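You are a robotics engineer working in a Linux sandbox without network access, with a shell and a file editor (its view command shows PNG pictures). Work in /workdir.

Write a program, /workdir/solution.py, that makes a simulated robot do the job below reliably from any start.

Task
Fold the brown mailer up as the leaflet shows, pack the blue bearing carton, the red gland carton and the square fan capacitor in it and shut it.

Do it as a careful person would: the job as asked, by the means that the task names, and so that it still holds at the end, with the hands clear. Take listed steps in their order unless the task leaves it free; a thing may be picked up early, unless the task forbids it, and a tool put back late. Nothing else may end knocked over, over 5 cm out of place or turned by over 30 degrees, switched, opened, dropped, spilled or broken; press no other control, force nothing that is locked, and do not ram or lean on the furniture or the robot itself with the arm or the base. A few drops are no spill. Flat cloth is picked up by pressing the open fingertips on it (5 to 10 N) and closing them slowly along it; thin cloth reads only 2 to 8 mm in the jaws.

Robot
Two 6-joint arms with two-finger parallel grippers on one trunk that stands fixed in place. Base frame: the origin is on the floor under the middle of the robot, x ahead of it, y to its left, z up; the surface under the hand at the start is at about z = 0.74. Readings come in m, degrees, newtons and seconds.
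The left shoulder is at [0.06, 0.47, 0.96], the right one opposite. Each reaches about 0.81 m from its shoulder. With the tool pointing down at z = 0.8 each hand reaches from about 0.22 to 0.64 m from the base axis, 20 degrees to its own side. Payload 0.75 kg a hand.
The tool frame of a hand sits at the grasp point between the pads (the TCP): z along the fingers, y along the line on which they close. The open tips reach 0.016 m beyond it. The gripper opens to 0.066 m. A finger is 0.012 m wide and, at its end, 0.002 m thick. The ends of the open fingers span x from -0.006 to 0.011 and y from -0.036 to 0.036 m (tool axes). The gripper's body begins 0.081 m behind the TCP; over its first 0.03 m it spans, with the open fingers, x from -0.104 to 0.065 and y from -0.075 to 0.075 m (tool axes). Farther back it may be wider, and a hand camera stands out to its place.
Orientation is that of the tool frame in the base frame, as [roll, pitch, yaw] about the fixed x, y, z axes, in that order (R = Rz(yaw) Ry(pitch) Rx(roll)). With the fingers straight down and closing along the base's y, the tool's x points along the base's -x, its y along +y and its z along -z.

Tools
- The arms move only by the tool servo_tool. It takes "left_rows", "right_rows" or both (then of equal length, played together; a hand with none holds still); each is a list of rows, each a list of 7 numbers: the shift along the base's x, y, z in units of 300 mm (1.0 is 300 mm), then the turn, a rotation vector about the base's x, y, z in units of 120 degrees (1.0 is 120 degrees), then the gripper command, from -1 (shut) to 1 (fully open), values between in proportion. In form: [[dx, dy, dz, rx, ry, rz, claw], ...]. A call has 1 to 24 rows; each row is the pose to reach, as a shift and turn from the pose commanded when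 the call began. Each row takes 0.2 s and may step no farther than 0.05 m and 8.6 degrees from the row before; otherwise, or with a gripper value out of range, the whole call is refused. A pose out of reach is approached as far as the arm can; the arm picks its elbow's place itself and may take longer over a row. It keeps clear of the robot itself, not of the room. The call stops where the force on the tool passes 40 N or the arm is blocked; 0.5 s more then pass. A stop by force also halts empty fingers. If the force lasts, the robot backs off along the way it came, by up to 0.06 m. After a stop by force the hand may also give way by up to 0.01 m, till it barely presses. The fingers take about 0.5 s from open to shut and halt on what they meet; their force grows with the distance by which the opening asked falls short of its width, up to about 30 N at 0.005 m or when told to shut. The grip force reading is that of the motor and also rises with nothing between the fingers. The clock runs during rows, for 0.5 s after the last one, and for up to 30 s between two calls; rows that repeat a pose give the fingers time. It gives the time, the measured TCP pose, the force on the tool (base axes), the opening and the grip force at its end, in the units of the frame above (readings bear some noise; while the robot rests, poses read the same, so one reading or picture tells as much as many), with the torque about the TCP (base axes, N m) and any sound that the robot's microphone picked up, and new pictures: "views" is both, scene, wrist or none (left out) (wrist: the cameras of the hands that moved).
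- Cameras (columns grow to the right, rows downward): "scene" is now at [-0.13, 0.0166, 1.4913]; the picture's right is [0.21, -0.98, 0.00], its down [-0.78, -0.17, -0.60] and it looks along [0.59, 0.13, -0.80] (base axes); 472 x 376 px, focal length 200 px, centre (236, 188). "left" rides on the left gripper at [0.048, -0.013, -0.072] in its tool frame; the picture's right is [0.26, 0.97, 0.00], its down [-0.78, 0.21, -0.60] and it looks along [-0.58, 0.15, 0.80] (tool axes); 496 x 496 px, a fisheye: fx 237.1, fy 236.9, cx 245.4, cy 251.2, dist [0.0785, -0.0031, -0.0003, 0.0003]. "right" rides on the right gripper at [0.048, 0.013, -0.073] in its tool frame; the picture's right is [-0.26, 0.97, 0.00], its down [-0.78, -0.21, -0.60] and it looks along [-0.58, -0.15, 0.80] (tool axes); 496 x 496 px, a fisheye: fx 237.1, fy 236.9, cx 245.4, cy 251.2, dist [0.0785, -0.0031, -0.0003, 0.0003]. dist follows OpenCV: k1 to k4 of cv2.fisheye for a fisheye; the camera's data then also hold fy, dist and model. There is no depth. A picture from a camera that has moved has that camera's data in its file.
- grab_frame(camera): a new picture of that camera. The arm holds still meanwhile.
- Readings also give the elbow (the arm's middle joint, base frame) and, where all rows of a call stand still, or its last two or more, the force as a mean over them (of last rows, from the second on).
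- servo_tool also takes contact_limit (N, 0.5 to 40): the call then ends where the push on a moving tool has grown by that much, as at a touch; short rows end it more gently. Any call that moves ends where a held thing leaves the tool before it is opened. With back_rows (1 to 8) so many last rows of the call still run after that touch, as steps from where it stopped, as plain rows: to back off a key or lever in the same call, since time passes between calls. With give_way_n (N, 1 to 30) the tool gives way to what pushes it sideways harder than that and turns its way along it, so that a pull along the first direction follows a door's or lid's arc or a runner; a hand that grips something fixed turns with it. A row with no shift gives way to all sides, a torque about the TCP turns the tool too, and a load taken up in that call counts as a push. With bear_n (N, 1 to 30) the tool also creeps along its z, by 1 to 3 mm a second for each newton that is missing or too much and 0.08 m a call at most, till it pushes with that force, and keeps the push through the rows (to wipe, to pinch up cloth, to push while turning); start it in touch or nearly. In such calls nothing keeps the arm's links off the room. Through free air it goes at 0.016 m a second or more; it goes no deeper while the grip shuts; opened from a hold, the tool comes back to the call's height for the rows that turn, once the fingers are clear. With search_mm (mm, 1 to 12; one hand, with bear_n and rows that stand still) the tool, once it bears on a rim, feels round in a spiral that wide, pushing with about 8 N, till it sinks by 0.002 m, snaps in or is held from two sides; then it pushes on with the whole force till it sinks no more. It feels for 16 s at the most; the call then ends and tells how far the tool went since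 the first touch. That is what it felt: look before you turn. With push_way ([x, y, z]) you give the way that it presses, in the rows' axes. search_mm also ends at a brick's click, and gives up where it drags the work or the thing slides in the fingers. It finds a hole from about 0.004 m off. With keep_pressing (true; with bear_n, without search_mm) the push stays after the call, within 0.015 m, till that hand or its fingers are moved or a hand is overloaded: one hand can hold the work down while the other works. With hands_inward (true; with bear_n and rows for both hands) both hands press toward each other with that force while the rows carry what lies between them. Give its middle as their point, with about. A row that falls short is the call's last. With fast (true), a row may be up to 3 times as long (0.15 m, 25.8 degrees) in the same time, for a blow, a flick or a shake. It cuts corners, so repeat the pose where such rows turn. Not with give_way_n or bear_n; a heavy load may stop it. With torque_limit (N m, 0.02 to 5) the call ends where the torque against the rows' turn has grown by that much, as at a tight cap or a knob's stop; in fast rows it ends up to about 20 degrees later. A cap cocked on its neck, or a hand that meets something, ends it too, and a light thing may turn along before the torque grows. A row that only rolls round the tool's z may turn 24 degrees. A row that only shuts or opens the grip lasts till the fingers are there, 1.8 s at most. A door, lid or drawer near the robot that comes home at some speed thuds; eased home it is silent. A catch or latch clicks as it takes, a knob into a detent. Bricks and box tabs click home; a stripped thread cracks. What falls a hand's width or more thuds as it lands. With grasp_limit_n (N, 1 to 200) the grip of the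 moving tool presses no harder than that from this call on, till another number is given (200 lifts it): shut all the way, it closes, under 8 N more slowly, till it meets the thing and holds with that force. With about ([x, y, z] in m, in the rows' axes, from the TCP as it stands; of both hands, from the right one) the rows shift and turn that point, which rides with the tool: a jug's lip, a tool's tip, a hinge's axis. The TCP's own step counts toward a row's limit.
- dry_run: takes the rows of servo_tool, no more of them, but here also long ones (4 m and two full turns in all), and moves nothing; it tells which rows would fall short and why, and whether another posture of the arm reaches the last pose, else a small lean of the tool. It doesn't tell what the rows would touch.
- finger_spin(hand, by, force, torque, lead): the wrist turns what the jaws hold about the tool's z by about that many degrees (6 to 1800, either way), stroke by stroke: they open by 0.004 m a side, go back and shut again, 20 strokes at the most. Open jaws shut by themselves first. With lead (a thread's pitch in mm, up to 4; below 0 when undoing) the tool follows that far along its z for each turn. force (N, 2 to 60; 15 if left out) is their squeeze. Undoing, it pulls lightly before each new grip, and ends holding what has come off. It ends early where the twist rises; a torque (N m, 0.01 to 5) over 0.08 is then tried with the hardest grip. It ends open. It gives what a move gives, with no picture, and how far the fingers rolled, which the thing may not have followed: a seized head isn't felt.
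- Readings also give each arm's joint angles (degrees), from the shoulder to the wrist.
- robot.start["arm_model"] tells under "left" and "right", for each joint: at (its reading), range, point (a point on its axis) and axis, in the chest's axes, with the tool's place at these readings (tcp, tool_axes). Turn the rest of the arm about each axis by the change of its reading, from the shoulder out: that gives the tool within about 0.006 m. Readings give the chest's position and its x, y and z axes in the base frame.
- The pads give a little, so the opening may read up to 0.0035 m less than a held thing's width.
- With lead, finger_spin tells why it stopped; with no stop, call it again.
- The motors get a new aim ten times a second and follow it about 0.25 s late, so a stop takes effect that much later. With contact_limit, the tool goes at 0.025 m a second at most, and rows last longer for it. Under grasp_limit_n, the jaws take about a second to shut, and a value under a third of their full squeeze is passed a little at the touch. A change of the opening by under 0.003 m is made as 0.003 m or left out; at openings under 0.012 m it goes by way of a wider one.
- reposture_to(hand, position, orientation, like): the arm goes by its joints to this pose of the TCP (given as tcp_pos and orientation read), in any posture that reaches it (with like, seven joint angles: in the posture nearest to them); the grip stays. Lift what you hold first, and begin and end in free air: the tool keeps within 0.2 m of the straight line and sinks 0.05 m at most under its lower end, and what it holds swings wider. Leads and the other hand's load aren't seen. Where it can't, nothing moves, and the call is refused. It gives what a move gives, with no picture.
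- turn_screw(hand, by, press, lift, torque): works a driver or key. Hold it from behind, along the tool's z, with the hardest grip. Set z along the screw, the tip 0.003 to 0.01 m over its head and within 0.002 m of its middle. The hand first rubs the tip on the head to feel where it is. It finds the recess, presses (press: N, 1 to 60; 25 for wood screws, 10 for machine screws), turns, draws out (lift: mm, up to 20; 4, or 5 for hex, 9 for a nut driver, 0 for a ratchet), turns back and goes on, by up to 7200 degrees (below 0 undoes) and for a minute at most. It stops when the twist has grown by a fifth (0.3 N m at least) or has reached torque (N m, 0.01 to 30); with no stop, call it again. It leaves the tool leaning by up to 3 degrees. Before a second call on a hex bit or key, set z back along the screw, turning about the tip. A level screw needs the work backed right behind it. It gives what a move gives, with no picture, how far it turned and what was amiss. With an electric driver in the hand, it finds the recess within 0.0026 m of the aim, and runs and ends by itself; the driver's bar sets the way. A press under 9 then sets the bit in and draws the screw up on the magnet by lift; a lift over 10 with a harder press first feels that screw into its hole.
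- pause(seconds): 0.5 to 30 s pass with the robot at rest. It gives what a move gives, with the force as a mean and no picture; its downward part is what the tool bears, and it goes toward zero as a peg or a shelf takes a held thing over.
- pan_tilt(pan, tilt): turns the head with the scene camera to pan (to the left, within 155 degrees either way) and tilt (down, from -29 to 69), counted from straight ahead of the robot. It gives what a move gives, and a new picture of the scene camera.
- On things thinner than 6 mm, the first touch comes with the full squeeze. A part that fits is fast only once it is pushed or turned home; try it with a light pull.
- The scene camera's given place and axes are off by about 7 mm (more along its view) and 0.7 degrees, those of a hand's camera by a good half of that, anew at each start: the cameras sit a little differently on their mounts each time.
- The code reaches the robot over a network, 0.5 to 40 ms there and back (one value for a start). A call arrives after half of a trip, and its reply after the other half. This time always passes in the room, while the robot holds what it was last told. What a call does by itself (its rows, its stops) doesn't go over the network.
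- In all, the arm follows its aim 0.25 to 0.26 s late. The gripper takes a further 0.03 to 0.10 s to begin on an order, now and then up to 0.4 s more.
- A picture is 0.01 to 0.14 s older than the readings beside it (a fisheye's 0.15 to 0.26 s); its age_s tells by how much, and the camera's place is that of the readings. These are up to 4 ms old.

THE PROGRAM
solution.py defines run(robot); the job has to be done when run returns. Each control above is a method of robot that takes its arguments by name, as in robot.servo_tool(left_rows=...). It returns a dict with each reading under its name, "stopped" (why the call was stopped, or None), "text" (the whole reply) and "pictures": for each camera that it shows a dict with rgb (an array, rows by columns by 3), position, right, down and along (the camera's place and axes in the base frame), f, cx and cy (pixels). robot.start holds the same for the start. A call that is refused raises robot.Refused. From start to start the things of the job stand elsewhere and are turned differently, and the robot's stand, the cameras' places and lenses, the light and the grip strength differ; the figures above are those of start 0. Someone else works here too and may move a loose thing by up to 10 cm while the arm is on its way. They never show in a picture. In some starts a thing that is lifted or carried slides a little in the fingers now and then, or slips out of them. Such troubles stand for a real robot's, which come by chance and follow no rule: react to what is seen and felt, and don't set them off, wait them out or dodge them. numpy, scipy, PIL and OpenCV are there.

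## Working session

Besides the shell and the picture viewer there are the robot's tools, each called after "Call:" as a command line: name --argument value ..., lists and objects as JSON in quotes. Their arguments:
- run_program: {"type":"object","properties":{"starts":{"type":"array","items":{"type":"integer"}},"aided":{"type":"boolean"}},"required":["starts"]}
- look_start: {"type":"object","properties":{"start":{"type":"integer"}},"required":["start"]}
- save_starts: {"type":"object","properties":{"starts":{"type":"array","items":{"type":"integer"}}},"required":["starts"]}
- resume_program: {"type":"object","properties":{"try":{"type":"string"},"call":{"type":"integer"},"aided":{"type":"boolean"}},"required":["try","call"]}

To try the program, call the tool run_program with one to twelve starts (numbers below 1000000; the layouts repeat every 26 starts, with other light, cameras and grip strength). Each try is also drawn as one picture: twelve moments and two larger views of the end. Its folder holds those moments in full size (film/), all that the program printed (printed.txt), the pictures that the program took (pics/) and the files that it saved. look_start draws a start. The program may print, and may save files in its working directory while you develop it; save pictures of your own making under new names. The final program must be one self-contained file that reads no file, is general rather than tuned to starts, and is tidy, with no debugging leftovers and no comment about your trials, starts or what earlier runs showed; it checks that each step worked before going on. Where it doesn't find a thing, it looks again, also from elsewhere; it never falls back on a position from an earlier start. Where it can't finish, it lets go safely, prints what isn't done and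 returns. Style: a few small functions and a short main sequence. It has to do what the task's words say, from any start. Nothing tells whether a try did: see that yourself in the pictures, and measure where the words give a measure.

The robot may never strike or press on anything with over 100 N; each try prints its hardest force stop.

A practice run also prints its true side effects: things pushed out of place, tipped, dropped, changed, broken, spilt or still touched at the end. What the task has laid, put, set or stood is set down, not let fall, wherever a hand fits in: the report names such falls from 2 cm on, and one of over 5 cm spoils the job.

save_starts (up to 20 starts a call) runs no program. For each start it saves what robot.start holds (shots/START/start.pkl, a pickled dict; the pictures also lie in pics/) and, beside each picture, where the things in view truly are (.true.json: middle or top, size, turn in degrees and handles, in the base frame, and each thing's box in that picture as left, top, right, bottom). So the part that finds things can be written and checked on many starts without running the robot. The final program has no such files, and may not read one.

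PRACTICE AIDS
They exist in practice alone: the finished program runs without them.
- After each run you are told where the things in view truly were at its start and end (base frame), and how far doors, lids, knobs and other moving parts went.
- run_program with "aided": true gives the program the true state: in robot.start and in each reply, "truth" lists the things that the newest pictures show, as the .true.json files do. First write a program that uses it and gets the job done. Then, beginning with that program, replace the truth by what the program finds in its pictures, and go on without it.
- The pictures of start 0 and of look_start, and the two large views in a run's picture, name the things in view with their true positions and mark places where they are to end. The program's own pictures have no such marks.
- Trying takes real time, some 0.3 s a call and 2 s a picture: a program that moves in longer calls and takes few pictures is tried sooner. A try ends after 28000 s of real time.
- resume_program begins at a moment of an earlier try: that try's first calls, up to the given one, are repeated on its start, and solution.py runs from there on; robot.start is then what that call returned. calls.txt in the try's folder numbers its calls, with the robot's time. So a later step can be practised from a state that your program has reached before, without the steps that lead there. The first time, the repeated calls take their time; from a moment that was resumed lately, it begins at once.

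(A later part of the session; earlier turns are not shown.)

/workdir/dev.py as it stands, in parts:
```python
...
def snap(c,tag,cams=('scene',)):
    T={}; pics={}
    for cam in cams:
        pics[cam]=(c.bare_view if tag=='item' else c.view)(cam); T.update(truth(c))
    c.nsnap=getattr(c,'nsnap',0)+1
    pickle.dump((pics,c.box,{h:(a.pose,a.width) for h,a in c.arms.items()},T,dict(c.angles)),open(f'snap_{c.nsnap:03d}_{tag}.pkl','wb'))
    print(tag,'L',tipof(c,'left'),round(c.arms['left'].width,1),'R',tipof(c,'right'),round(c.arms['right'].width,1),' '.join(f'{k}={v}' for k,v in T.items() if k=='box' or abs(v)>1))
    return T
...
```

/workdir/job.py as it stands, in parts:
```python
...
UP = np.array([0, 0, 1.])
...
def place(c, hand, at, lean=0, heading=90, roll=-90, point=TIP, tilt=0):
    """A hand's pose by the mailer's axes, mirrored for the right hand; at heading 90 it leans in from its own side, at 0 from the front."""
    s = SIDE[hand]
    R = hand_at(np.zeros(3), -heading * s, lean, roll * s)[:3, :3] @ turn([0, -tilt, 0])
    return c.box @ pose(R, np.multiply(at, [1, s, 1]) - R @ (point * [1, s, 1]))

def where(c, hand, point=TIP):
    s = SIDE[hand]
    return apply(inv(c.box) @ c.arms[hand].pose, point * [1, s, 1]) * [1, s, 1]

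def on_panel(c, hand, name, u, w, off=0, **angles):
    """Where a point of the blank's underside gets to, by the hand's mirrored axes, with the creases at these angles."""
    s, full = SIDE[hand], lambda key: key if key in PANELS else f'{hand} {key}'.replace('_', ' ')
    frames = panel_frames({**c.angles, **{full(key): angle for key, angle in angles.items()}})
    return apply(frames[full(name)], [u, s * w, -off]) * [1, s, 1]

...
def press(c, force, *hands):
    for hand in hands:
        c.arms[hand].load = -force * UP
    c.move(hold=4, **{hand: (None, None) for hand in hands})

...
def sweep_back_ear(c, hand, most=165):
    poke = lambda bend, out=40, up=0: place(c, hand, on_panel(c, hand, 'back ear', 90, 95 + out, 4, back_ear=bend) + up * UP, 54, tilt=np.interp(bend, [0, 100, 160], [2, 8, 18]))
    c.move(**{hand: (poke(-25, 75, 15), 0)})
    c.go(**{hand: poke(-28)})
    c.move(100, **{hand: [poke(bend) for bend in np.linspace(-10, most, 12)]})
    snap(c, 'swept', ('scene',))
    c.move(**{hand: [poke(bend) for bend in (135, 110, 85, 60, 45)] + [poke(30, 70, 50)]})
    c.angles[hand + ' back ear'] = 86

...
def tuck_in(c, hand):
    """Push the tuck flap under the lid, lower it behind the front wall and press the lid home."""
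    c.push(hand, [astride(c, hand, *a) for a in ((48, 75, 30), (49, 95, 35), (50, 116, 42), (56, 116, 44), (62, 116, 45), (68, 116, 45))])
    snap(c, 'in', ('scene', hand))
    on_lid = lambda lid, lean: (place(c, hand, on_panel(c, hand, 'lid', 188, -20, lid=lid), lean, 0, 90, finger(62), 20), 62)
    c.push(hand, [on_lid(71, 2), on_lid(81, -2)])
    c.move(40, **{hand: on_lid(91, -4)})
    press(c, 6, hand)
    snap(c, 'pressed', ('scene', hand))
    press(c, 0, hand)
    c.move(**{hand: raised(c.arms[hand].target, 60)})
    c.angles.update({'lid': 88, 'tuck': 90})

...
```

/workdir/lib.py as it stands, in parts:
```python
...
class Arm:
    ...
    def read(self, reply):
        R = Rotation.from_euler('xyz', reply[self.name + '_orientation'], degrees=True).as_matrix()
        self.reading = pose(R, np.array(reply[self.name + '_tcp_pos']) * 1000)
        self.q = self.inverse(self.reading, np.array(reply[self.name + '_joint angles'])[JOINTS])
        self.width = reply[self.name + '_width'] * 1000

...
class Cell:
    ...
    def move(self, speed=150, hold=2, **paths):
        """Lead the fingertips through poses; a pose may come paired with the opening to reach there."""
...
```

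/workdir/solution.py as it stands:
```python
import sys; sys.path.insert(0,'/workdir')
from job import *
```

```bash
cd /workdir && cp job.py job_061.py && python3 - <<'E'
s=open('job.py').read()
old=s[s.index("    poke = lambda bend, out=40, up=0:"):s.index("    c.move(**{hand: (poke(-25, 75, 15), 0)})")]
new='''    def poke(bend, out=40, up=0):
        lean, tilt = np.interp(bend, [30, 70], [57, 53]), np.interp(bend, [-28, 0, 40, 100, 160], [2, 5, 15, 18, 20])
        return place(c, hand, on_panel(c, hand, 'back ear', 98, 95 + out, 4, back_ear=bend) + up * UP, lean, tilt=tilt)
'''
s=s.replace(old,new)
s=s.replace('''    press(c, 6, hand)
    snap(c, 'pressed', ('scene', hand))
    press(c, 0, hand)
''','''    for force in (14, 20, 26):
        press(c, force, hand)
        snap(c, 'pressed', ('scene', hand))
        if where(c, hand)[2] < 68:
            break
    press(c, 0, hand)
''')
open('job.py','w').write(s)
E
grep -h -A1 "^pressed" runs/061*/log.txt runs/058*/log.txt | cut -c1-220; RUN=061_start13 UNTIL=7 python3 fake.py s5 | tail -30
```

```text
pressed L [63.2 21.2 44.6] 0.0 R [-40.3  19.3  66.5] 61.4 box=([0.417, 0.009, 0.741], -2.0, 0) back=91.0 lid=91.4 tuck=88.3 front=89.3 Ltop=93.5 Lwing=89.0 Linner=85.8 Louter=89.6 Rtop=84.9 Rinner=94.4 Router=89.6
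look l r n 650 moved 6.1 [418.1   4.6  -1.7] err [ 1.1 -4.4  0.3] Linner=90/85.8 Rinner=90/94.4 Rtop=90/84.9
--
pressed L [62.5 20.4 44.8] 0.0 R [-39.9  20.2  67.9] 61.6 box=([0.415, 0.004, 0.741], -2.0, 0) back=91.1 lid=90.2 tuck=89.5 front=89.2 Ltop=90.8 Lwing=89.0 Linner=88.5 Louter=89.6 Rwing=89.0 Rtop=93.3 Rinner=86.1 Router=
look l r n 588 moved 10.0 [413.3   7.2  -1. ] err [-1.7  3.2  1. ] 
--
pressed L [63.1 20.1 46.8] 0.0 R [-40.4  19.2  68.5] 61.6 box=([0.418, 0.013, 0.741], -1.0, 0) back=91.1 lid=89.3 tuck=90.4 front=89.2 Ltop=92.4 Lwing=89.0 Linner=86.9 Louter=89.6 Rtop=92.9 Rinner=86.4 Router=89.6
look l r n 674 moved 2.9 [425.2  10.9  -1.4] err [ 7.2 -2.1 -0.4] 
--
pressed L [61.8 21.5 48. ] 0.0 R [-40.7  20.7  73. ] 61.9 box=([0.413, 0.007, 0.741], -3.0, 0) back=91.2 lid=85.0 tuck=94.4 front=89.4 Ltop=86.4 Lwing=88.9 Linner=92.9 Louter=89.6 Rwing=88.9 Rtop=92.8 Rinner=86.5 Router=
look l r n 560 moved 7.5 [414.7  10.   -2.6] err [1.7 3.  0.4] tuck=90/94.3
--
pressed L [62.3 20.8 47.5] 0.0 R [-39.2  21.6  72.1] 61.5 box=([0.42, 0.005, 0.741], -2.0, 0) back=91.2 lid=86.5 tuck=93.0 front=89.3 Ltop=89.9 Lwing=88.9 Linner=89.5 Louter=89.6 Rwing=88.9 Rtop=90.7 Rinner=88.6 Router=8
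look l r n 648 moved 7.6 [415.9   8.2  -1.8] err [-3.1  3.2  0.2] 
--
pressed L [61.9 20.1 49. ] 0.0 R [-41.8  19.5  67.1] 62.3 box=([0.414, 0.008, 0.741], -2.0, 0) back=91.1 lid=91.3 tuck=88.3 front=89.2 Ltop=85.2 Lwing=89.0 Linner=94.1 Louter=89.6 Rtop=89.9 Rwing=89.0 Rinner=89.4 Router=
look l r n 624 moved 7.9 [413.4   7.1  -2.4] err [-0.6 -0.9 -0.4] Linner=90/94.1 Ltop=90/85.2
--
pressed L [62.7 20.8 42.4] 0.0 R [-39.8  21.4  67.1] 62.3 box=([0.413, 0.005, 0.741], -1.0, 0) back=91.2 lid=91.2 tuck=88.4 front=89.2 Ltop=87.8 Lwing=89.0 Linner=91.5 Louter=89.6 Rwing=89.0 Rtop=89.7 Rinner=89.7 Router=
look l r n 661 moved 8.2 [418.3   6.3  -0.8] err [5.3 1.3 0.2] 
--
pressed L [62.1 20.5 46.5] 0.0 R [-40.7  20.1  67.1] 61.4 box=([0.418, 0.004, 0.741], -2.0, 0) back=91.1 lid=91.3 tuck=88.3 front=89.3 Ltop=90.5 Lwing=89.0 Linner=88.8 Louter=89.6 Rwing=89.0 Rtop=89.2 Rinner=90.2 Router=
look l r n 560 moved 6.4 [416.    8.2  -2.2] err [-2.   4.2  0.8] 
  roll_side:436 {'l dq': 23}
MARK s6 35
  roll_side:436 {'r dq': 23}
  roll_side:436 {'hands': 21}
  pinch:63 {'hands': 21}
  roll_side:439 {'hands': 12}
MARK s7 70
```

```bash
cd /workdir && cat solution.py; df -h . | tail -1; du -sh runs
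```

```text
import sys; sys.path.insert(0,'/workdir')
from job import *
/dev/vda        252G  8.2G   73G  11% /
6.8G	runs
```

Call:
run_program --starts '[13,15,16,17,18,19]' --aided true

```text
start 13: the program ran to its end; ended at 1012 s after 717 calls; force stops 0; side effects: none; picture: runs/062_start13/film.png
truly, at the start (base frame, m): brown mailer middle [0.351, 0.086, 0.741], turned -119.0 degrees; blue bearing carton middle [0.578, 0.335, 0.748], turned -102.0 degrees; brown mailer inside top [0.355, 0.084, 0.743], turned -119.0 degrees; red gland carton middle [0.438, 0.346, 0.749], turned -101.0 degrees; square fan capacitor middle [0.246, -0.379, 0.748], turned -128.0 degrees; brown mailer left inner wall middle [0.449, 0.26, 0.741], turned to 0.0 degrees (shut 90.0, open 0.0); brown mailer left wall top middle [0.432, 0.23, 0.741], turned to 0.0 degrees (shut 90.0, open 0.0); brown mailer left outer wall middle [0.415, 0.199, 0.741], turned to -0.0 degrees (shut 90.0, open 0.0); brown mailer left front ear middle [0.335, 0.233, 0.741], turned to -0.0 degrees (shut 90.0, open 0.0); brown mailer left back ear middle [0.486, 0.148, 0.741], turned to 0.0 degrees (shut 90.0, open 0.0); brown mailer front wall middle [0.275, 0.129, 0.741], turned to 0.0 degrees (shut 90.0, open 0.0); brown mailer back wall middle [0.428, 0.043, 0.741], turned to -0.0 degrees (shut 90.0, open 0.0); brown mailer right wall top middle [0.27, -0.057, 0.741], turned to 0.0 degrees (shut 90.0, open 0.0); brown mailer left lid wing middle [0.558, 0.096, 0.741], turned to 0.0 degrees (shut 90.0, open 0.0); brown mailer right outer wall middle [0.287, -0.027, 0.741], turned to -0.0 degrees (shut 90.0, open 0.0); brown mailer right inner wall middle [0.253,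 -0.087, 0.741], turned to 0.0 degrees (shut 90.0, open 0.0)
truly, at the end (base frame, m): brown mailer middle [0.38, 0.0, 0.741], turned -88.0 degrees; blue bearing carton middle [0.362, -0.033, 0.751], turned 92.0 degrees; brown mailer inside top [0.384, 0.0, 0.743], turned -88.0 degrees; red gland carton middle [0.363, 0.031, 0.752], turned 93.0 degrees; square fan capacitor middle [0.406, 0.001, 0.751], turned 93.0 degrees; brown mailer right lid wing middle [0.438, -0.108, 0.86], turned to -1.4 degrees (shut 90.0, open 0.0); brown mailer right wall top middle [0.384, -0.096, 0.805], turned to 84.1 degrees (shut 90.0, open 0.0); brown mailer right outer wall middle [0.384, -0.099, 0.773], turned to 89.6 degrees (shut 90.0, open 0.0); brown mailer right inner wall middle [0.384, -0.092, 0.774], turned to 95.2 degrees (shut 90.0, open 0.0); brown mailer tuck flap middle [0.405, 0.001, 0.927], turned to 59.1 degrees (shut 90.0, open 0.0); brown mailer lid middle [0.433, 0.002, 0.859], turned to 1.6 degrees (shut 90.0, open 0.0); brown mailer left lid wing middle [0.428, 0.112, 0.86], turned to 0.1 degrees (shut 90.0, open 0.0); brown mailer back wall middle [0.436, 0.002, 0.773], turned to 91.2 degrees (shut 90.0, open 0.0); brown mailer front wall middle [0.323, -0.003, 0.773], turned to 89.5 degrees (shut 90.0, open 0.0); brown mailer left wall top middle [0.376, 0.095, 0.804], turned to 90.4 degrees (shut 90.0, open 0.0); brown mailer left outer wall middle [0.376, 0.098, 0.773], turned to 89.6 degrees (shut 90.0, open 0.0)
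truly, parts that move: brown mailer left inner wall turns from 90 (shut) to 0 (open) degrees: 0 at the start, 0 to 108.3 on the way, 88.9 at the end; brown mailer left wall top turns from 90 (shut) to 0 (open) degrees: 0 at the start, 0 to 98.1 on the way, 90.4 at the end; brown mailer left outer wall turns from 90 (shut) to 0 (open) degrees: -0 at the start, -0.2 to 90.5 on the way, 89.6 at the end; brown mailer left front ear turns from 90 (shut) to 0 (open) degrees: -0 at the start, -76.4 to 172 on the way, 89.5 at the end; brown mailer left back ear turns from 90 (shut) to 0 (open) degrees: 0 at the start, -34.5 to 169.7 on the way, 89.5 at the end; brown mailer front wall turns from 90 (shut) to 0 (open) degrees: 0 at the start, 0 to 161.7 on the way, 89.5 at the end; brown mailer back wall turns from 90 (shut) to 0 (open) degrees: -0 at the start, -0.2 to 149.5 on the way, 91.2 at the end; brown mailer right wall top turns from 90 (shut) to 0 (open) degrees: 0 at the start, 0 to 98.6 on the way, 84.1 at the end
Stopped because it found no way there; nothing moved. Not done: fold the wings in, shut the lid

start 15: the program ran to its end; ended at 1100 s after 789 calls; force stops 0; side effects: none; picture: runs/062_start15/film.png
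truly, at the start (base frame, m): brown mailer middle [0.322, -0.084, 0.741], turned -66.0 degrees; blue bearing carton middle [0.489, 0.344, 0.748], turned -96.0 degrees; brown mailer inside top [0.326, -0.082, 0.743], turned -66.0 degrees; red gland carton middle [0.588, 0.137, 0.749], turned -178.0 degrees; square fan capacitor middle [0.432, -0.413, 0.748], turned 53.0 degrees; brown mailer left back ear middle [0.354, 0.061, 0.741], turned to 0.0 degrees (shut 90.0, open 0.0); brown mailer right outer wall middle [0.374, -0.203, 0.741], turned to -0.0 degrees (shut 90.0, open 0.0); brown mailer right wall top middle [0.388, -0.235, 0.741], turned to 0.0 degrees (shut 90.0, open 0.0); brown mailer left outer wall middle [0.27, 0.035, 0.741], turned to -0.0 degrees (shut 90.0, open 0.0); brown mailer left lid wing middle [0.438, 0.087, 0.741], turned to 0.0 degrees (shut 90.0, open 0.0); brown mailer left wall top middle [0.256, 0.067, 0.741], turned to 0.0 degrees (shut 90.0, open 0.0); brown mailer right back ear middle [0.45, -0.159, 0.741], turned to 0.0 degrees (shut 90.0, open 0.0); brown mailer right inner wall middle [0.402, -0.266, 0.741], turned to 0.0 degrees (shut 90.0, open 0.0); brown mailer right front ear middle [0.291, -0.228, 0.741], turned to -0.0 degrees (shut 90.0, open 0.0); brown mailer left inner wall middle [0.243, 0.099, 0.741], turned to 0.0 degrees (shut 90.0, open 0.0); brown mailer back wall middle [0.403, -0.049, 0.741], turned to -0.0 degrees (shut 90.0, open 0.0)
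truly, at the end (base frame, m): brown mailer left wall top middle [0.404, 0.112, 0.805], turned to 86.2 degrees (shut 90.0, open 0.0); brown mailer left outer wall middle [0.404, 0.115, 0.773], turned to 89.6 degrees (shut 90.0, open 0.0); brown mailer left inner wall middle [0.404, 0.108, 0.774], turned to 93.2 degrees (shut 90.0, open 0.0); brown mailer left lid wing middle [0.405, 0.104, 0.779], turned to 89.0 degrees (shut 90.0, open 0.0); brown mailer right wall top middle [0.415, -0.078, 0.805], turned to 90.4 degrees (shut 90.0, open 0.0); blue motor stator middle [0.388, -0.84, 0.765], turned -90.0 degrees; brown mailer right outer wall middle [0.415, -0.082, 0.773], turned to 89.6 degrees (shut 90.0, open 0.0)
truly, parts that move: brown mailer left back ear turns from 90 (shut) to 0 (open) degrees: 0 at the start, -34 to 170.9 on the way, 89.5 at the end; brown mailer right outer wall turns from 90 (shut) to 0 (open) degrees: -0 at the start, -0.1 to 90.5 on the way, 89.6 at the end; brown mailer right wall top turns from 90 (shut) to 0 (open) degrees: 0 at the start, -0.4 to 99.5 on the way, 90.4 at the end; brown mailer left outer wall turns from 90 (shut) to 0 (open) degrees: -0 at the start, -0.4 to 90.4 on the way, 89.6 at the end; brown mailer left lid wing turns from 90 (shut) to 0 (open) degrees: 0 at the start, 0 to 94.8 on the way, 89 at the end; brown mailer left wall top turns from 90 (shut) to 0 (open) degrees: 0 at the start, -0.5 to 99.7 on the way, 86.2 at the end; brown mailer right back ear turns from 90 (shut) to 0 (open) degrees: 0 at the start, -34.5 to 170.1 on the way, 89.5 at the end; brown mailer right inner wall turns from 90 (shut) to 0 (open) degrees: 0 at the start, 0 to 111 on the way, 89 at the end

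start 16: the program ran to its end; ended at 1041 s after 746 calls; force stops 0; side effects: none; picture: runs/062_start16/film.png
truly, at the start (base frame, m): brown mailer middle [0.353, 0.137, 0.741], turned -78.0 degrees; blue bearing carton middle [0.309, 0.498, 0.748], turned 19.0 degrees; brown mailer inside top [0.357, 0.138, 0.743], turned -78.0 degrees; red gland carton middle [0.266, 0.418, 0.749], turned 56.0 degrees; square fan capacitor middle [0.434, -0.194, 0.748], turned 174.0 degrees; brown mailer right front ear middle [0.294, 0.002, 0.741], turned to -0.0 degrees (shut 90.0, open 0.0); brown mailer front wall middle [0.267, 0.119, 0.741], turned to 0.0 degrees (shut 90.0, open 0.0); brown mailer right outer wall middle [0.38, 0.01, 0.741], turned to -0.0 degrees (shut 90.0, open 0.0); brown mailer right wall top middle [0.388, -0.024, 0.741], turned to 0.0 degrees (shut 90.0, open 0.0); brown mailer right inner wall middle [0.395, -0.057, 0.741], turned to 0.0 degrees (shut 90.0, open 0.0); brown mailer right back ear middle [0.463, 0.039, 0.741], turned to 0.0 degrees (shut 90.0, open 0.0); brown mailer back wall middle [0.439, 0.156, 0.741], turned to -0.0 degrees (shut 90.0, open 0.0); brown mailer left front ear middle [0.242, 0.236, 0.741], turned to -0.0 degrees (shut 90.0, open 0.0); brown mailer left inner wall middle [0.31, 0.332, 0.741], turned to 0.0 degrees (shut 90.0, open 0.0); brown mailer left outer wall middle [0.325, 0.264, 0.741], turned to -0.0 degrees (shut 90.0, open 0.0); brown mailer left wall top middle [0.318, 0.298, 0.741], turned to 0.0 degrees (shut 90.0, open 0.0)
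truly, at the end (base frame, m): blue motor stator middle [0.388, -0.69, 0.765], turned -90.0 degrees; drive end shield middle [0.315, -0.78, 0.779], turned -90.0 degrees; brown mailer left wall top middle [0.418, 0.098, 0.804], turned to 93.7 degrees (shut 90.0, open 0.0); brown mailer right wall top middle [0.41, -0.092, 0.804], turned to 93.8 degrees (shut 90.0, open 0.0); brown mailer left outer wall middle [0.418, 0.101, 0.773], turned to 89.6 degrees (shut 90.0, open 0.0); brown mailer right outer wall middle [0.41, -0.096, 0.773], turned to 89.6 degrees (shut 90.0, open 0.0); brown mailer left lid wing middle [0.418, 0.09, 0.779], turned to 89.0 degrees (shut 90.0, open 0.0); brown mailer right inner wall middle [0.41, -0.089, 0.773], turned to 85.6 degrees (shut 90.0, open 0.0); little yellow capacitor middle [0.495, -0.81, 0.762], turned -90.0 degrees
truly, parts that move: brown mailer right front ear turns from 90 (shut) to 0 (open) degrees: -0 at the start, -76 to 169.8 on the way, 89.5 at the end; brown mailer front wall turns from 90 (shut) to 0 (open) degrees: 0 at the start, -0.1 to 161.6 on the way, 89.3 at the end; brown mailer right outer wall turns from 90 (shut) to 0 (open) degrees: -0 at the start, -0.2 to 90.4 on the way, 89.6 at the end; brown mailer right wall top turns from 90 (shut) to 0 (open) degrees: 0 at the start, -0.2 to 99.6 on the way, 93.8 at the end; brown mailer right inner wall turns from 90 (shut) to 0 (open) degrees: 0 at the start, 0 to 110.8 on the way, 85.6 at the end; brown mailer right back ear turns from 90 (shut) to 0 (open) degrees: 0 at the start, -34.6 to 169.4 on the way, 89.5 at the end; brown mailer back wall turns from 90 (shut) to 0 (open) degrees: -0 at the start, -0.2 to 149.8 on the way, 91 at the end; brown mailer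 left front ear turns from 90 (shut) to 0 (open) degrees: -0 at the start, -75.3 to 172 on the way, 89.5 at the end

start 17: the program ran to its end; ended at 1099 s after 795 calls; force stops 0; side effects: none; picture: runs/062_start17/film.png
truly, at the start (base frame, m): brown mailer middle [0.381, 0.173, 0.741], turned -77.0 degrees; blue bearing carton middle [0.329, 0.432, 0.748], turned -94.0 degrees; brown mailer inside top [0.385, 0.174, 0.743], turned -77.0 degrees; red gland carton middle [0.428, 0.552, 0.749], turned -177.0 degrees; square fan capacitor middle [0.345, -0.214, 0.748], turned -128.0 degrees; brown mailer right front ear middle [0.324, 0.036, 0.741], turned to -0.0 degrees (shut 90.0, open 0.0); brown mailer front wall middle [0.295, 0.152, 0.741], turned to 0.0 degrees (shut 90.0, open 0.0); brown mailer right outer wall middle [0.411, 0.046, 0.741], turned to -0.0 degrees (shut 90.0, open 0.0); brown mailer right wall top middle [0.419, 0.012, 0.741], turned to 0.0 degrees (shut 90.0, open 0.0); brown mailer right inner wall middle [0.427, -0.021, 0.741], turned to 0.0 degrees (shut 90.0, open 0.0); brown mailer right back ear middle [0.493, 0.076, 0.741], turned to 0.0 degrees (shut 90.0, open 0.0); brown mailer left wall top middle [0.342, 0.333, 0.741], turned to 0.0 degrees (shut 90.0, open 0.0); brown mailer left inner wall middle [0.334, 0.366, 0.741], turned to 0.0 degrees (shut 90.0, open 0.0); brown mailer left outer wall middle [0.35, 0.299, 0.741], turned to -0.0 degrees (shut 90.0, open 0.0); brown mailer left front ear middle [0.269, 0.269, 0.741], turned to -0.0 degrees (shut 90.0, open 0.0); brown mailer back wall middle [0.466, 0.193, 0.741], turned to -0.0 degrees (shut 90.0, open 0.0)
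truly, at the end (base frame, m): blue motor stator middle [0.388, -0.69, 0.765], turned -90.0 degrees; drive end shield middle [0.315, -0.78, 0.779], turned -90.0 degrees; brown mailer left wall top middle [0.416, 0.106, 0.805], turned to 86.4 degrees (shut 90.0, open 0.0); brown mailer left outer wall middle [0.416, 0.11, 0.773], turned to 89.6 degrees (shut 90.0, open 0.0); brown mailer right wall top middle [0.41, -0.084, 0.805], turned to 87.7 degrees (shut 90.0, open 0.0); brown mailer left lid wing middle [0.417, 0.099, 0.779], turned to 89.0 degrees (shut 90.0, open 0.0); brown mailer right outer wall middle [0.409, -0.087, 0.773], turned to 89.6 degrees (shut 90.0, open 0.0); little yellow capacitor middle [0.495, -0.81, 0.762], turned -90.0 degrees; brown mailer right inner wall middle [0.41, -0.08, 0.774], turned to 91.7 degrees (shut 90.0, open 0.0)
truly, parts that move: brown mailer right front ear turns from 90 (shut) to 0 (open) degrees: -0 at the start, -75 to 172 on the way, 89.5 at the end; brown mailer front wall turns from 90 (shut) to 0 (open) degrees: 0 at the start, -0.1 to 161.2 on the way, 89.2 at the end; brown mailer right outer wall turns from 90 (shut) to 0 (open) degrees: -0 at the start, -0.9 to 90.4 on the way, 89.6 at the end; brown mailer right wall top turns from 90 (shut) to 0 (open) degrees: 0 at the start, -0.1 to 99.3 on the way, 87.7 at the end; brown mailer right inner wall turns from 90 (shut) to 0 (open) degrees: 0 at the start, 0 to 110.9 on the way, 91.7 at the end; brown mailer right back ear turns from 90 (shut) to 0 (open) degrees: 0 at the start, -41.1 to 168 on the way, 89.5 at the end; brown mailer left wall top turns from 90 (shut) to 0 (open) degrees: 0 at the start, -0.2 to 99 on the way, 86.4 at the end; brown mailer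 left inner wall turns from 90 (shut) to 0 (open) degrees: 0 at the start, 0 to 110.3 on the way, 93 at the end

start 18: the program ran to its end; ended at 1128 s after 794 calls; force stops 0; side effects: none; picture: runs/062_start18/film.png
truly, at the start (base frame, m): brown mailer middle [0.27, 0.058, 0.741], turned -94.0 degrees; blue bearing carton middle [0.41, 0.196, 0.748], turned -153.0 degrees; brown mailer inside top [0.274, 0.058, 0.743], turned -94.0 degrees; red gland carton middle [0.315, 0.37, 0.749], turned -61.0 degrees; square fan capacitor middle [0.234, -0.237, 0.748], turned 85.0 degrees; brown mailer right back ear middle [0.349, -0.067, 0.741], turned to 0.0 degrees (shut 90.0, open 0.0); brown mailer right outer wall middle [0.262, -0.072, 0.741], turned to -0.0 degrees (shut 90.0, open 0.0); brown mailer right lid wing middle [0.437, -0.063, 0.741], turned to 0.0 degrees (shut 90.0, open 0.0); brown mailer right wall top middle [0.259, -0.107, 0.741], turned to 0.0 degrees (shut 90.0, open 0.0); brown mailer back wall middle [0.358, 0.052, 0.741], turned to -0.0 degrees (shut 90.0, open 0.0); brown mailer right inner wall middle [0.257, -0.141, 0.741], turned to 0.0 degrees (shut 90.0, open 0.0); brown mailer lid middle [0.444, 0.047, 0.741], turned to -0.0 degrees (shut 90.0, open 0.0); brown mailer left inner wall middle [0.283, 0.257, 0.741], turned to 0.0 degrees (shut 90.0, open 0.0); brown mailer left wall top middle [0.281, 0.222, 0.741], turned to 0.0 degrees (shut 90.0, open 0.0); brown mailer left back ear middle [0.364, 0.172, 0.741], turned to 0.0 degrees (shut 90.0, open 0.0); brown mailer right front ear middle [0.176, -0.056, 0.741], turned to -0.0 degrees (shut 90.0, open 0.0)
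truly, at the end (base frame, m): brown mailer left wall top middle [0.413, 0.101, 0.805], turned to 88.2 degrees (shut 90.0, open 0.0); brown mailer right wall top middle [0.405, -0.089, 0.805], turned to 88.4 degrees (shut 90.0, open 0.0); brown mailer left outer wall middle [0.413, 0.105, 0.773], turned to 89.6 degrees (shut 90.0, open 0.0); brown mailer left lid wing middle [0.413, 0.094, 0.779], turned to 89.0 degrees (shut 90.0, open 0.0); brown mailer right outer wall middle [0.405, -0.092, 0.773], turned to 89.6 degrees (shut 90.0, open 0.0); brown mailer right inner wall middle [0.405, -0.085, 0.774], turned to 91.0 degrees (shut 90.0, open 0.0); blue motor stator middle [0.338, -0.84, 0.765], turned -90.0 degrees
truly, parts that move: brown mailer right back ear turns from 90 (shut) to 0 (open) degrees: 0 at the start, -34.6 to 171.9 on the way, 89.5 at the end; brown mailer right outer wall turns from 90 (shut) to 0 (open) degrees: -0 at the start, -0.1 to 90.5 on the way, 89.6 at the end; brown mailer right lid wing turns from 90 (shut) to 0 (open) degrees: 0 at the start, -4.2 to 95 on the way, 89 at the end; brown mailer right wall top turns from 90 (shut) to 0 (open) degrees: 0 at the start, 0 to 99.3 on the way, 88.4 at the end; brown mailer back wall turns from 90 (shut) to 0 (open) degrees: -0 at the start, -0.1 to 150 on the way, 91.2 at the end; brown mailer right inner wall turns from 90 (shut) to 0 (open) degrees: 0 at the start, 0 to 107.1 on the way, 91 at the end; brown mailer lid turns from 90 (shut) to 0 (open) degrees: -0 at the start, -0.6 to 91.2 on the way, 91.2 at the end; brown mailer left inner wall turns from 90 (shut) to 0 (open) degrees: 0 at the start, 0 to 110.7 on the way, 91.1 at the end

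start 19: the program ran to its end; ended at 1125 s after 812 calls; force stops 0; side effects: none; picture: runs/062_start19/film.png
truly, at the start (base frame, m): brown mailer middle [0.253, 0.094, 0.741], turned -87.0 degrees; blue bearing carton middle [0.518, 0.298, 0.748], turned 150.0 degrees; brown mailer inside top [0.257, 0.095, 0.743], turned -87.0 degrees; red gland carton middle [0.418, 0.394, 0.749], turned -36.0 degrees; square fan capacitor middle [0.317, -0.367, 0.748], turned -162.0 degrees; brown mailer left back ear middle [0.333, 0.219, 0.741], turned to 0.0 degrees (shut 90.0, open 0.0); brown mailer left lid wing middle [0.422, 0.214, 0.741], turned to 0.0 degrees (shut 90.0, open 0.0); brown mailer left inner wall middle [0.243, 0.293, 0.741], turned to 0.0 degrees (shut 90.0, open 0.0); brown mailer left wall top middle [0.245, 0.259, 0.741], turned to 0.0 degrees (shut 90.0, open 0.0); brown mailer left outer wall middle [0.246, 0.224, 0.741], turned to -0.0 degrees (shut 90.0, open 0.0); brown mailer right outer wall middle [0.26, -0.035, 0.741], turned to -0.0 degrees (shut 90.0, open 0.0); brown mailer right wall top middle [0.262, -0.07, 0.741], turned to 0.0 degrees (shut 90.0, open 0.0); brown mailer right back ear middle [0.346, -0.021, 0.741], turned to 0.0 degrees (shut 90.0, open 0.0); brown mailer right inner wall middle [0.263, -0.104, 0.741], turned to 0.0 degrees (shut 90.0, open 0.0); brown mailer right front ear middle [0.173, -0.03, 0.741], turned to -0.0 degrees (shut 90.0, open 0.0); brown mailer back wall middle [0.341, 0.099, 0.741], turned to -0.0 degrees (shut 90.0, open 0.0)
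truly, at the end (base frame, m): blue motor stator middle [0.338, -0.79, 0.765], turned -90.0 degrees; brown mailer left wall top middle [0.406, 0.106, 0.804], turned to 93.2 degrees (shut 90.0, open 0.0); brown mailer left outer wall middle [0.406, 0.109, 0.773], turned to 89.6 degrees (shut 90.0, open 0.0); brown mailer left lid wing middle [0.407, 0.098, 0.779], turned to 89.0 degrees (shut 90.0, open 0.0); brown mailer right wall top middle [0.402, -0.084, 0.805], turned to 90.4 degrees (shut 90.0, open 0.0); brown mailer right outer wall middle [0.401, -0.088, 0.773], turned to 89.6 degrees (shut 90.0, open 0.0); brown mailer right inner wall middle [0.402, -0.081, 0.773], turned to 88.9 degrees (shut 90.0, open 0.0)
truly, parts that move: brown mailer left back ear turns from 90 (shut) to 0 (open) degrees: 0 at the start, -34.4 to 169.2 on the way, 89.5 at the end; brown mailer left lid wing turns from 90 (shut) to 0 (open) degrees: 0 at the start, -0.6 to 93.8 on the way, 89 at the end; brown mailer left inner wall turns from 90 (shut) to 0 (open) degrees: 0 at the start, 0 to 113.1 on the way, 86.2 at the end; brown mailer left wall top turns from 90 (shut) to 0 (open) degrees: 0 at the start, -0.7 to 99.2 on the way, 93.2 at the end; brown mailer left outer wall turns from 90 (shut) to 0 (open) degrees: -0 at the start, -0.1 to 90.4 on the way, 89.6 at the end; brown mailer right outer wall turns from 90 (shut) to 0 (open) degrees: -0 at the start, -2.1 to 90.5 on the way, 89.6 at the end; brown mailer right wall top turns from 90 (shut) to 0 (open) degrees: 0 at the start, -0.4 to 99.4 on the way, 90.4 at the end; brown mailer right back ear turns from 90 (shut) to 0 (open) degrees: 0 at the start, -39.3 to 170.2 on the way, 89.5 at the end
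```

```bash
cd /workdir; W=220 ./lg 062_start13 'MARK s12' ; tail -12 runs/062_start13/calls.txt | cut -c1-400; grep -h "^pressed" runs/062*/log.txt | cut -c1-150; grep -c "" runs/062*/log.txt; grep -h '!!\|wild\|   F' runs/062*/log.txt | grep -v click | cut -c1-200
```

```text
== runs/062_start13/log.txt
MARK s12 call 709 t 999.4
Stopped because it found no way there; nothing moved. Not done: fold the wings in, shut the lid
705 991.1 s servo_tool
706 995.3 s servo_tool
707 996.8 s servo_tool
708 998.4 s servo_tool
709 999.4 s pause
710 1003.2 s servo_tool
711 1004.3 s servo_tool
712 1005.5 s servo_tool
713 1006.6 s servo_tool
714 1009.0 s servo_tool
715 1010.6 s servo_tool
716 1011.7 s servo_tool
pressed L [61.2 20.6 44.7] 0.0 R [-41.3  19.2  66.6] 61.2 box=([0.409, 0.017, 0.741], 3.0, 0) back=91.0 lid=91.4 tuck=88.3 front=89.3 Ltop=86.2 Lwing=
pressed L [62.4 20.6 46.4] 0.0 R [-41.  19.  67.] 61.2 box=([0.414, 0.003, 0.741], -2.0, 0) back=91.1 lid=91.3 tuck=88.2 front=89.3 Ltop=93.7 Lwing=89
pressed L [62.8 21.4 46.4] 0.0 R [-39.1  19.4  67.3] 61.9 box=([0.413, 0.011, 0.741], -2.0, 0) back=91.2 lid=91.2 tuck=88.4 front=89.2 Ltop=86.4 Lwing
pressed L [62.4 20.7 48.3] 0.0 R [-40.3  19.1  66.4] 61.6 box=([0.409, 0.006, 0.741], -2.0, 0) back=91.2 lid=91.2 tuck=88.4 front=89.2 Ltop=88.2 Lwing
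pressed L [61.1 20.3 46.6] 0.0 R [-39.1  19.3  66.9] 61.7 box=([0.405, 0.012, 0.741], -1.0, 0) back=91.1 lid=91.3 tuck=88.3 front=89.3 Ltop=93.2 Lwing
runs/062_start13/log.txt:140
runs/062_start15/log.txt:161
runs/062_start16/log.txt:154
runs/062_start17/log.txt:157
runs/062_start18/log.txt:161
runs/062_start19/log.txt:163
   F 510.1 r[-12. -16.  20.]
   F 210.4 l[-8. 19. 23.]
   F 236.5 r[ -9. -18.  24.]
   F 291.5 r[ -5. -17.  23.]
wild {'right back ear': 113}
   !! 689.9 ['stopped in row 5 (right hand): the held thing left the tool; the commanded pose is now the measured one']
wild {'lid': 52, 'tuck': 61}
   F 245.5 r[-11. -16.  22.]
   F 248.6 r[ -6. -18.  24.]
   F 393.1 r[ -6. -18.  20.]
   F 467.3 r[-16. -16.  19.]
wild {'right back ear': 109}
   F 8.5 r[-20. -23.  -5.]
   F 22.0 r[-21. -19.  -1.]
   F 201.0 r[ -3. -15.  25.]
   !! 592.1 ['stopped in row 5 (left hand): the held thing left the tool; the commanded pose is now the measured one']
   !! 686.0 ['stopped in row 6 (right hand): the held thing left the tool; the commanded pose is now the measured one']
   F 233.9 r[ -4. -17.  23.]
   F 502.7 l[-14.  16.  21.]
   !! 612.8 ['stopped in row 6 (left hand): the held thing left the tool; the commanded pose is now the measured one']
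   !! 698.0 ['stopped in row 5 (right hand): the held thing left the tool; the commanded pose is now the measured one']
   F 1080.8 l[ 24. -13.  -9.]
   F 1082.2 l[ 23. -13.  -9.]
   F 214.9 l[-6. 16. 28.]
   F 242.0 r[ -4. -18.  26.]
   F 511.9 l[-14.  16.  20.] r[-15. -18.  19.]
   !! 620.6 ['stopped in row 6 (left hand): the held thing left the tool; the commanded pose is now the measured one']
```

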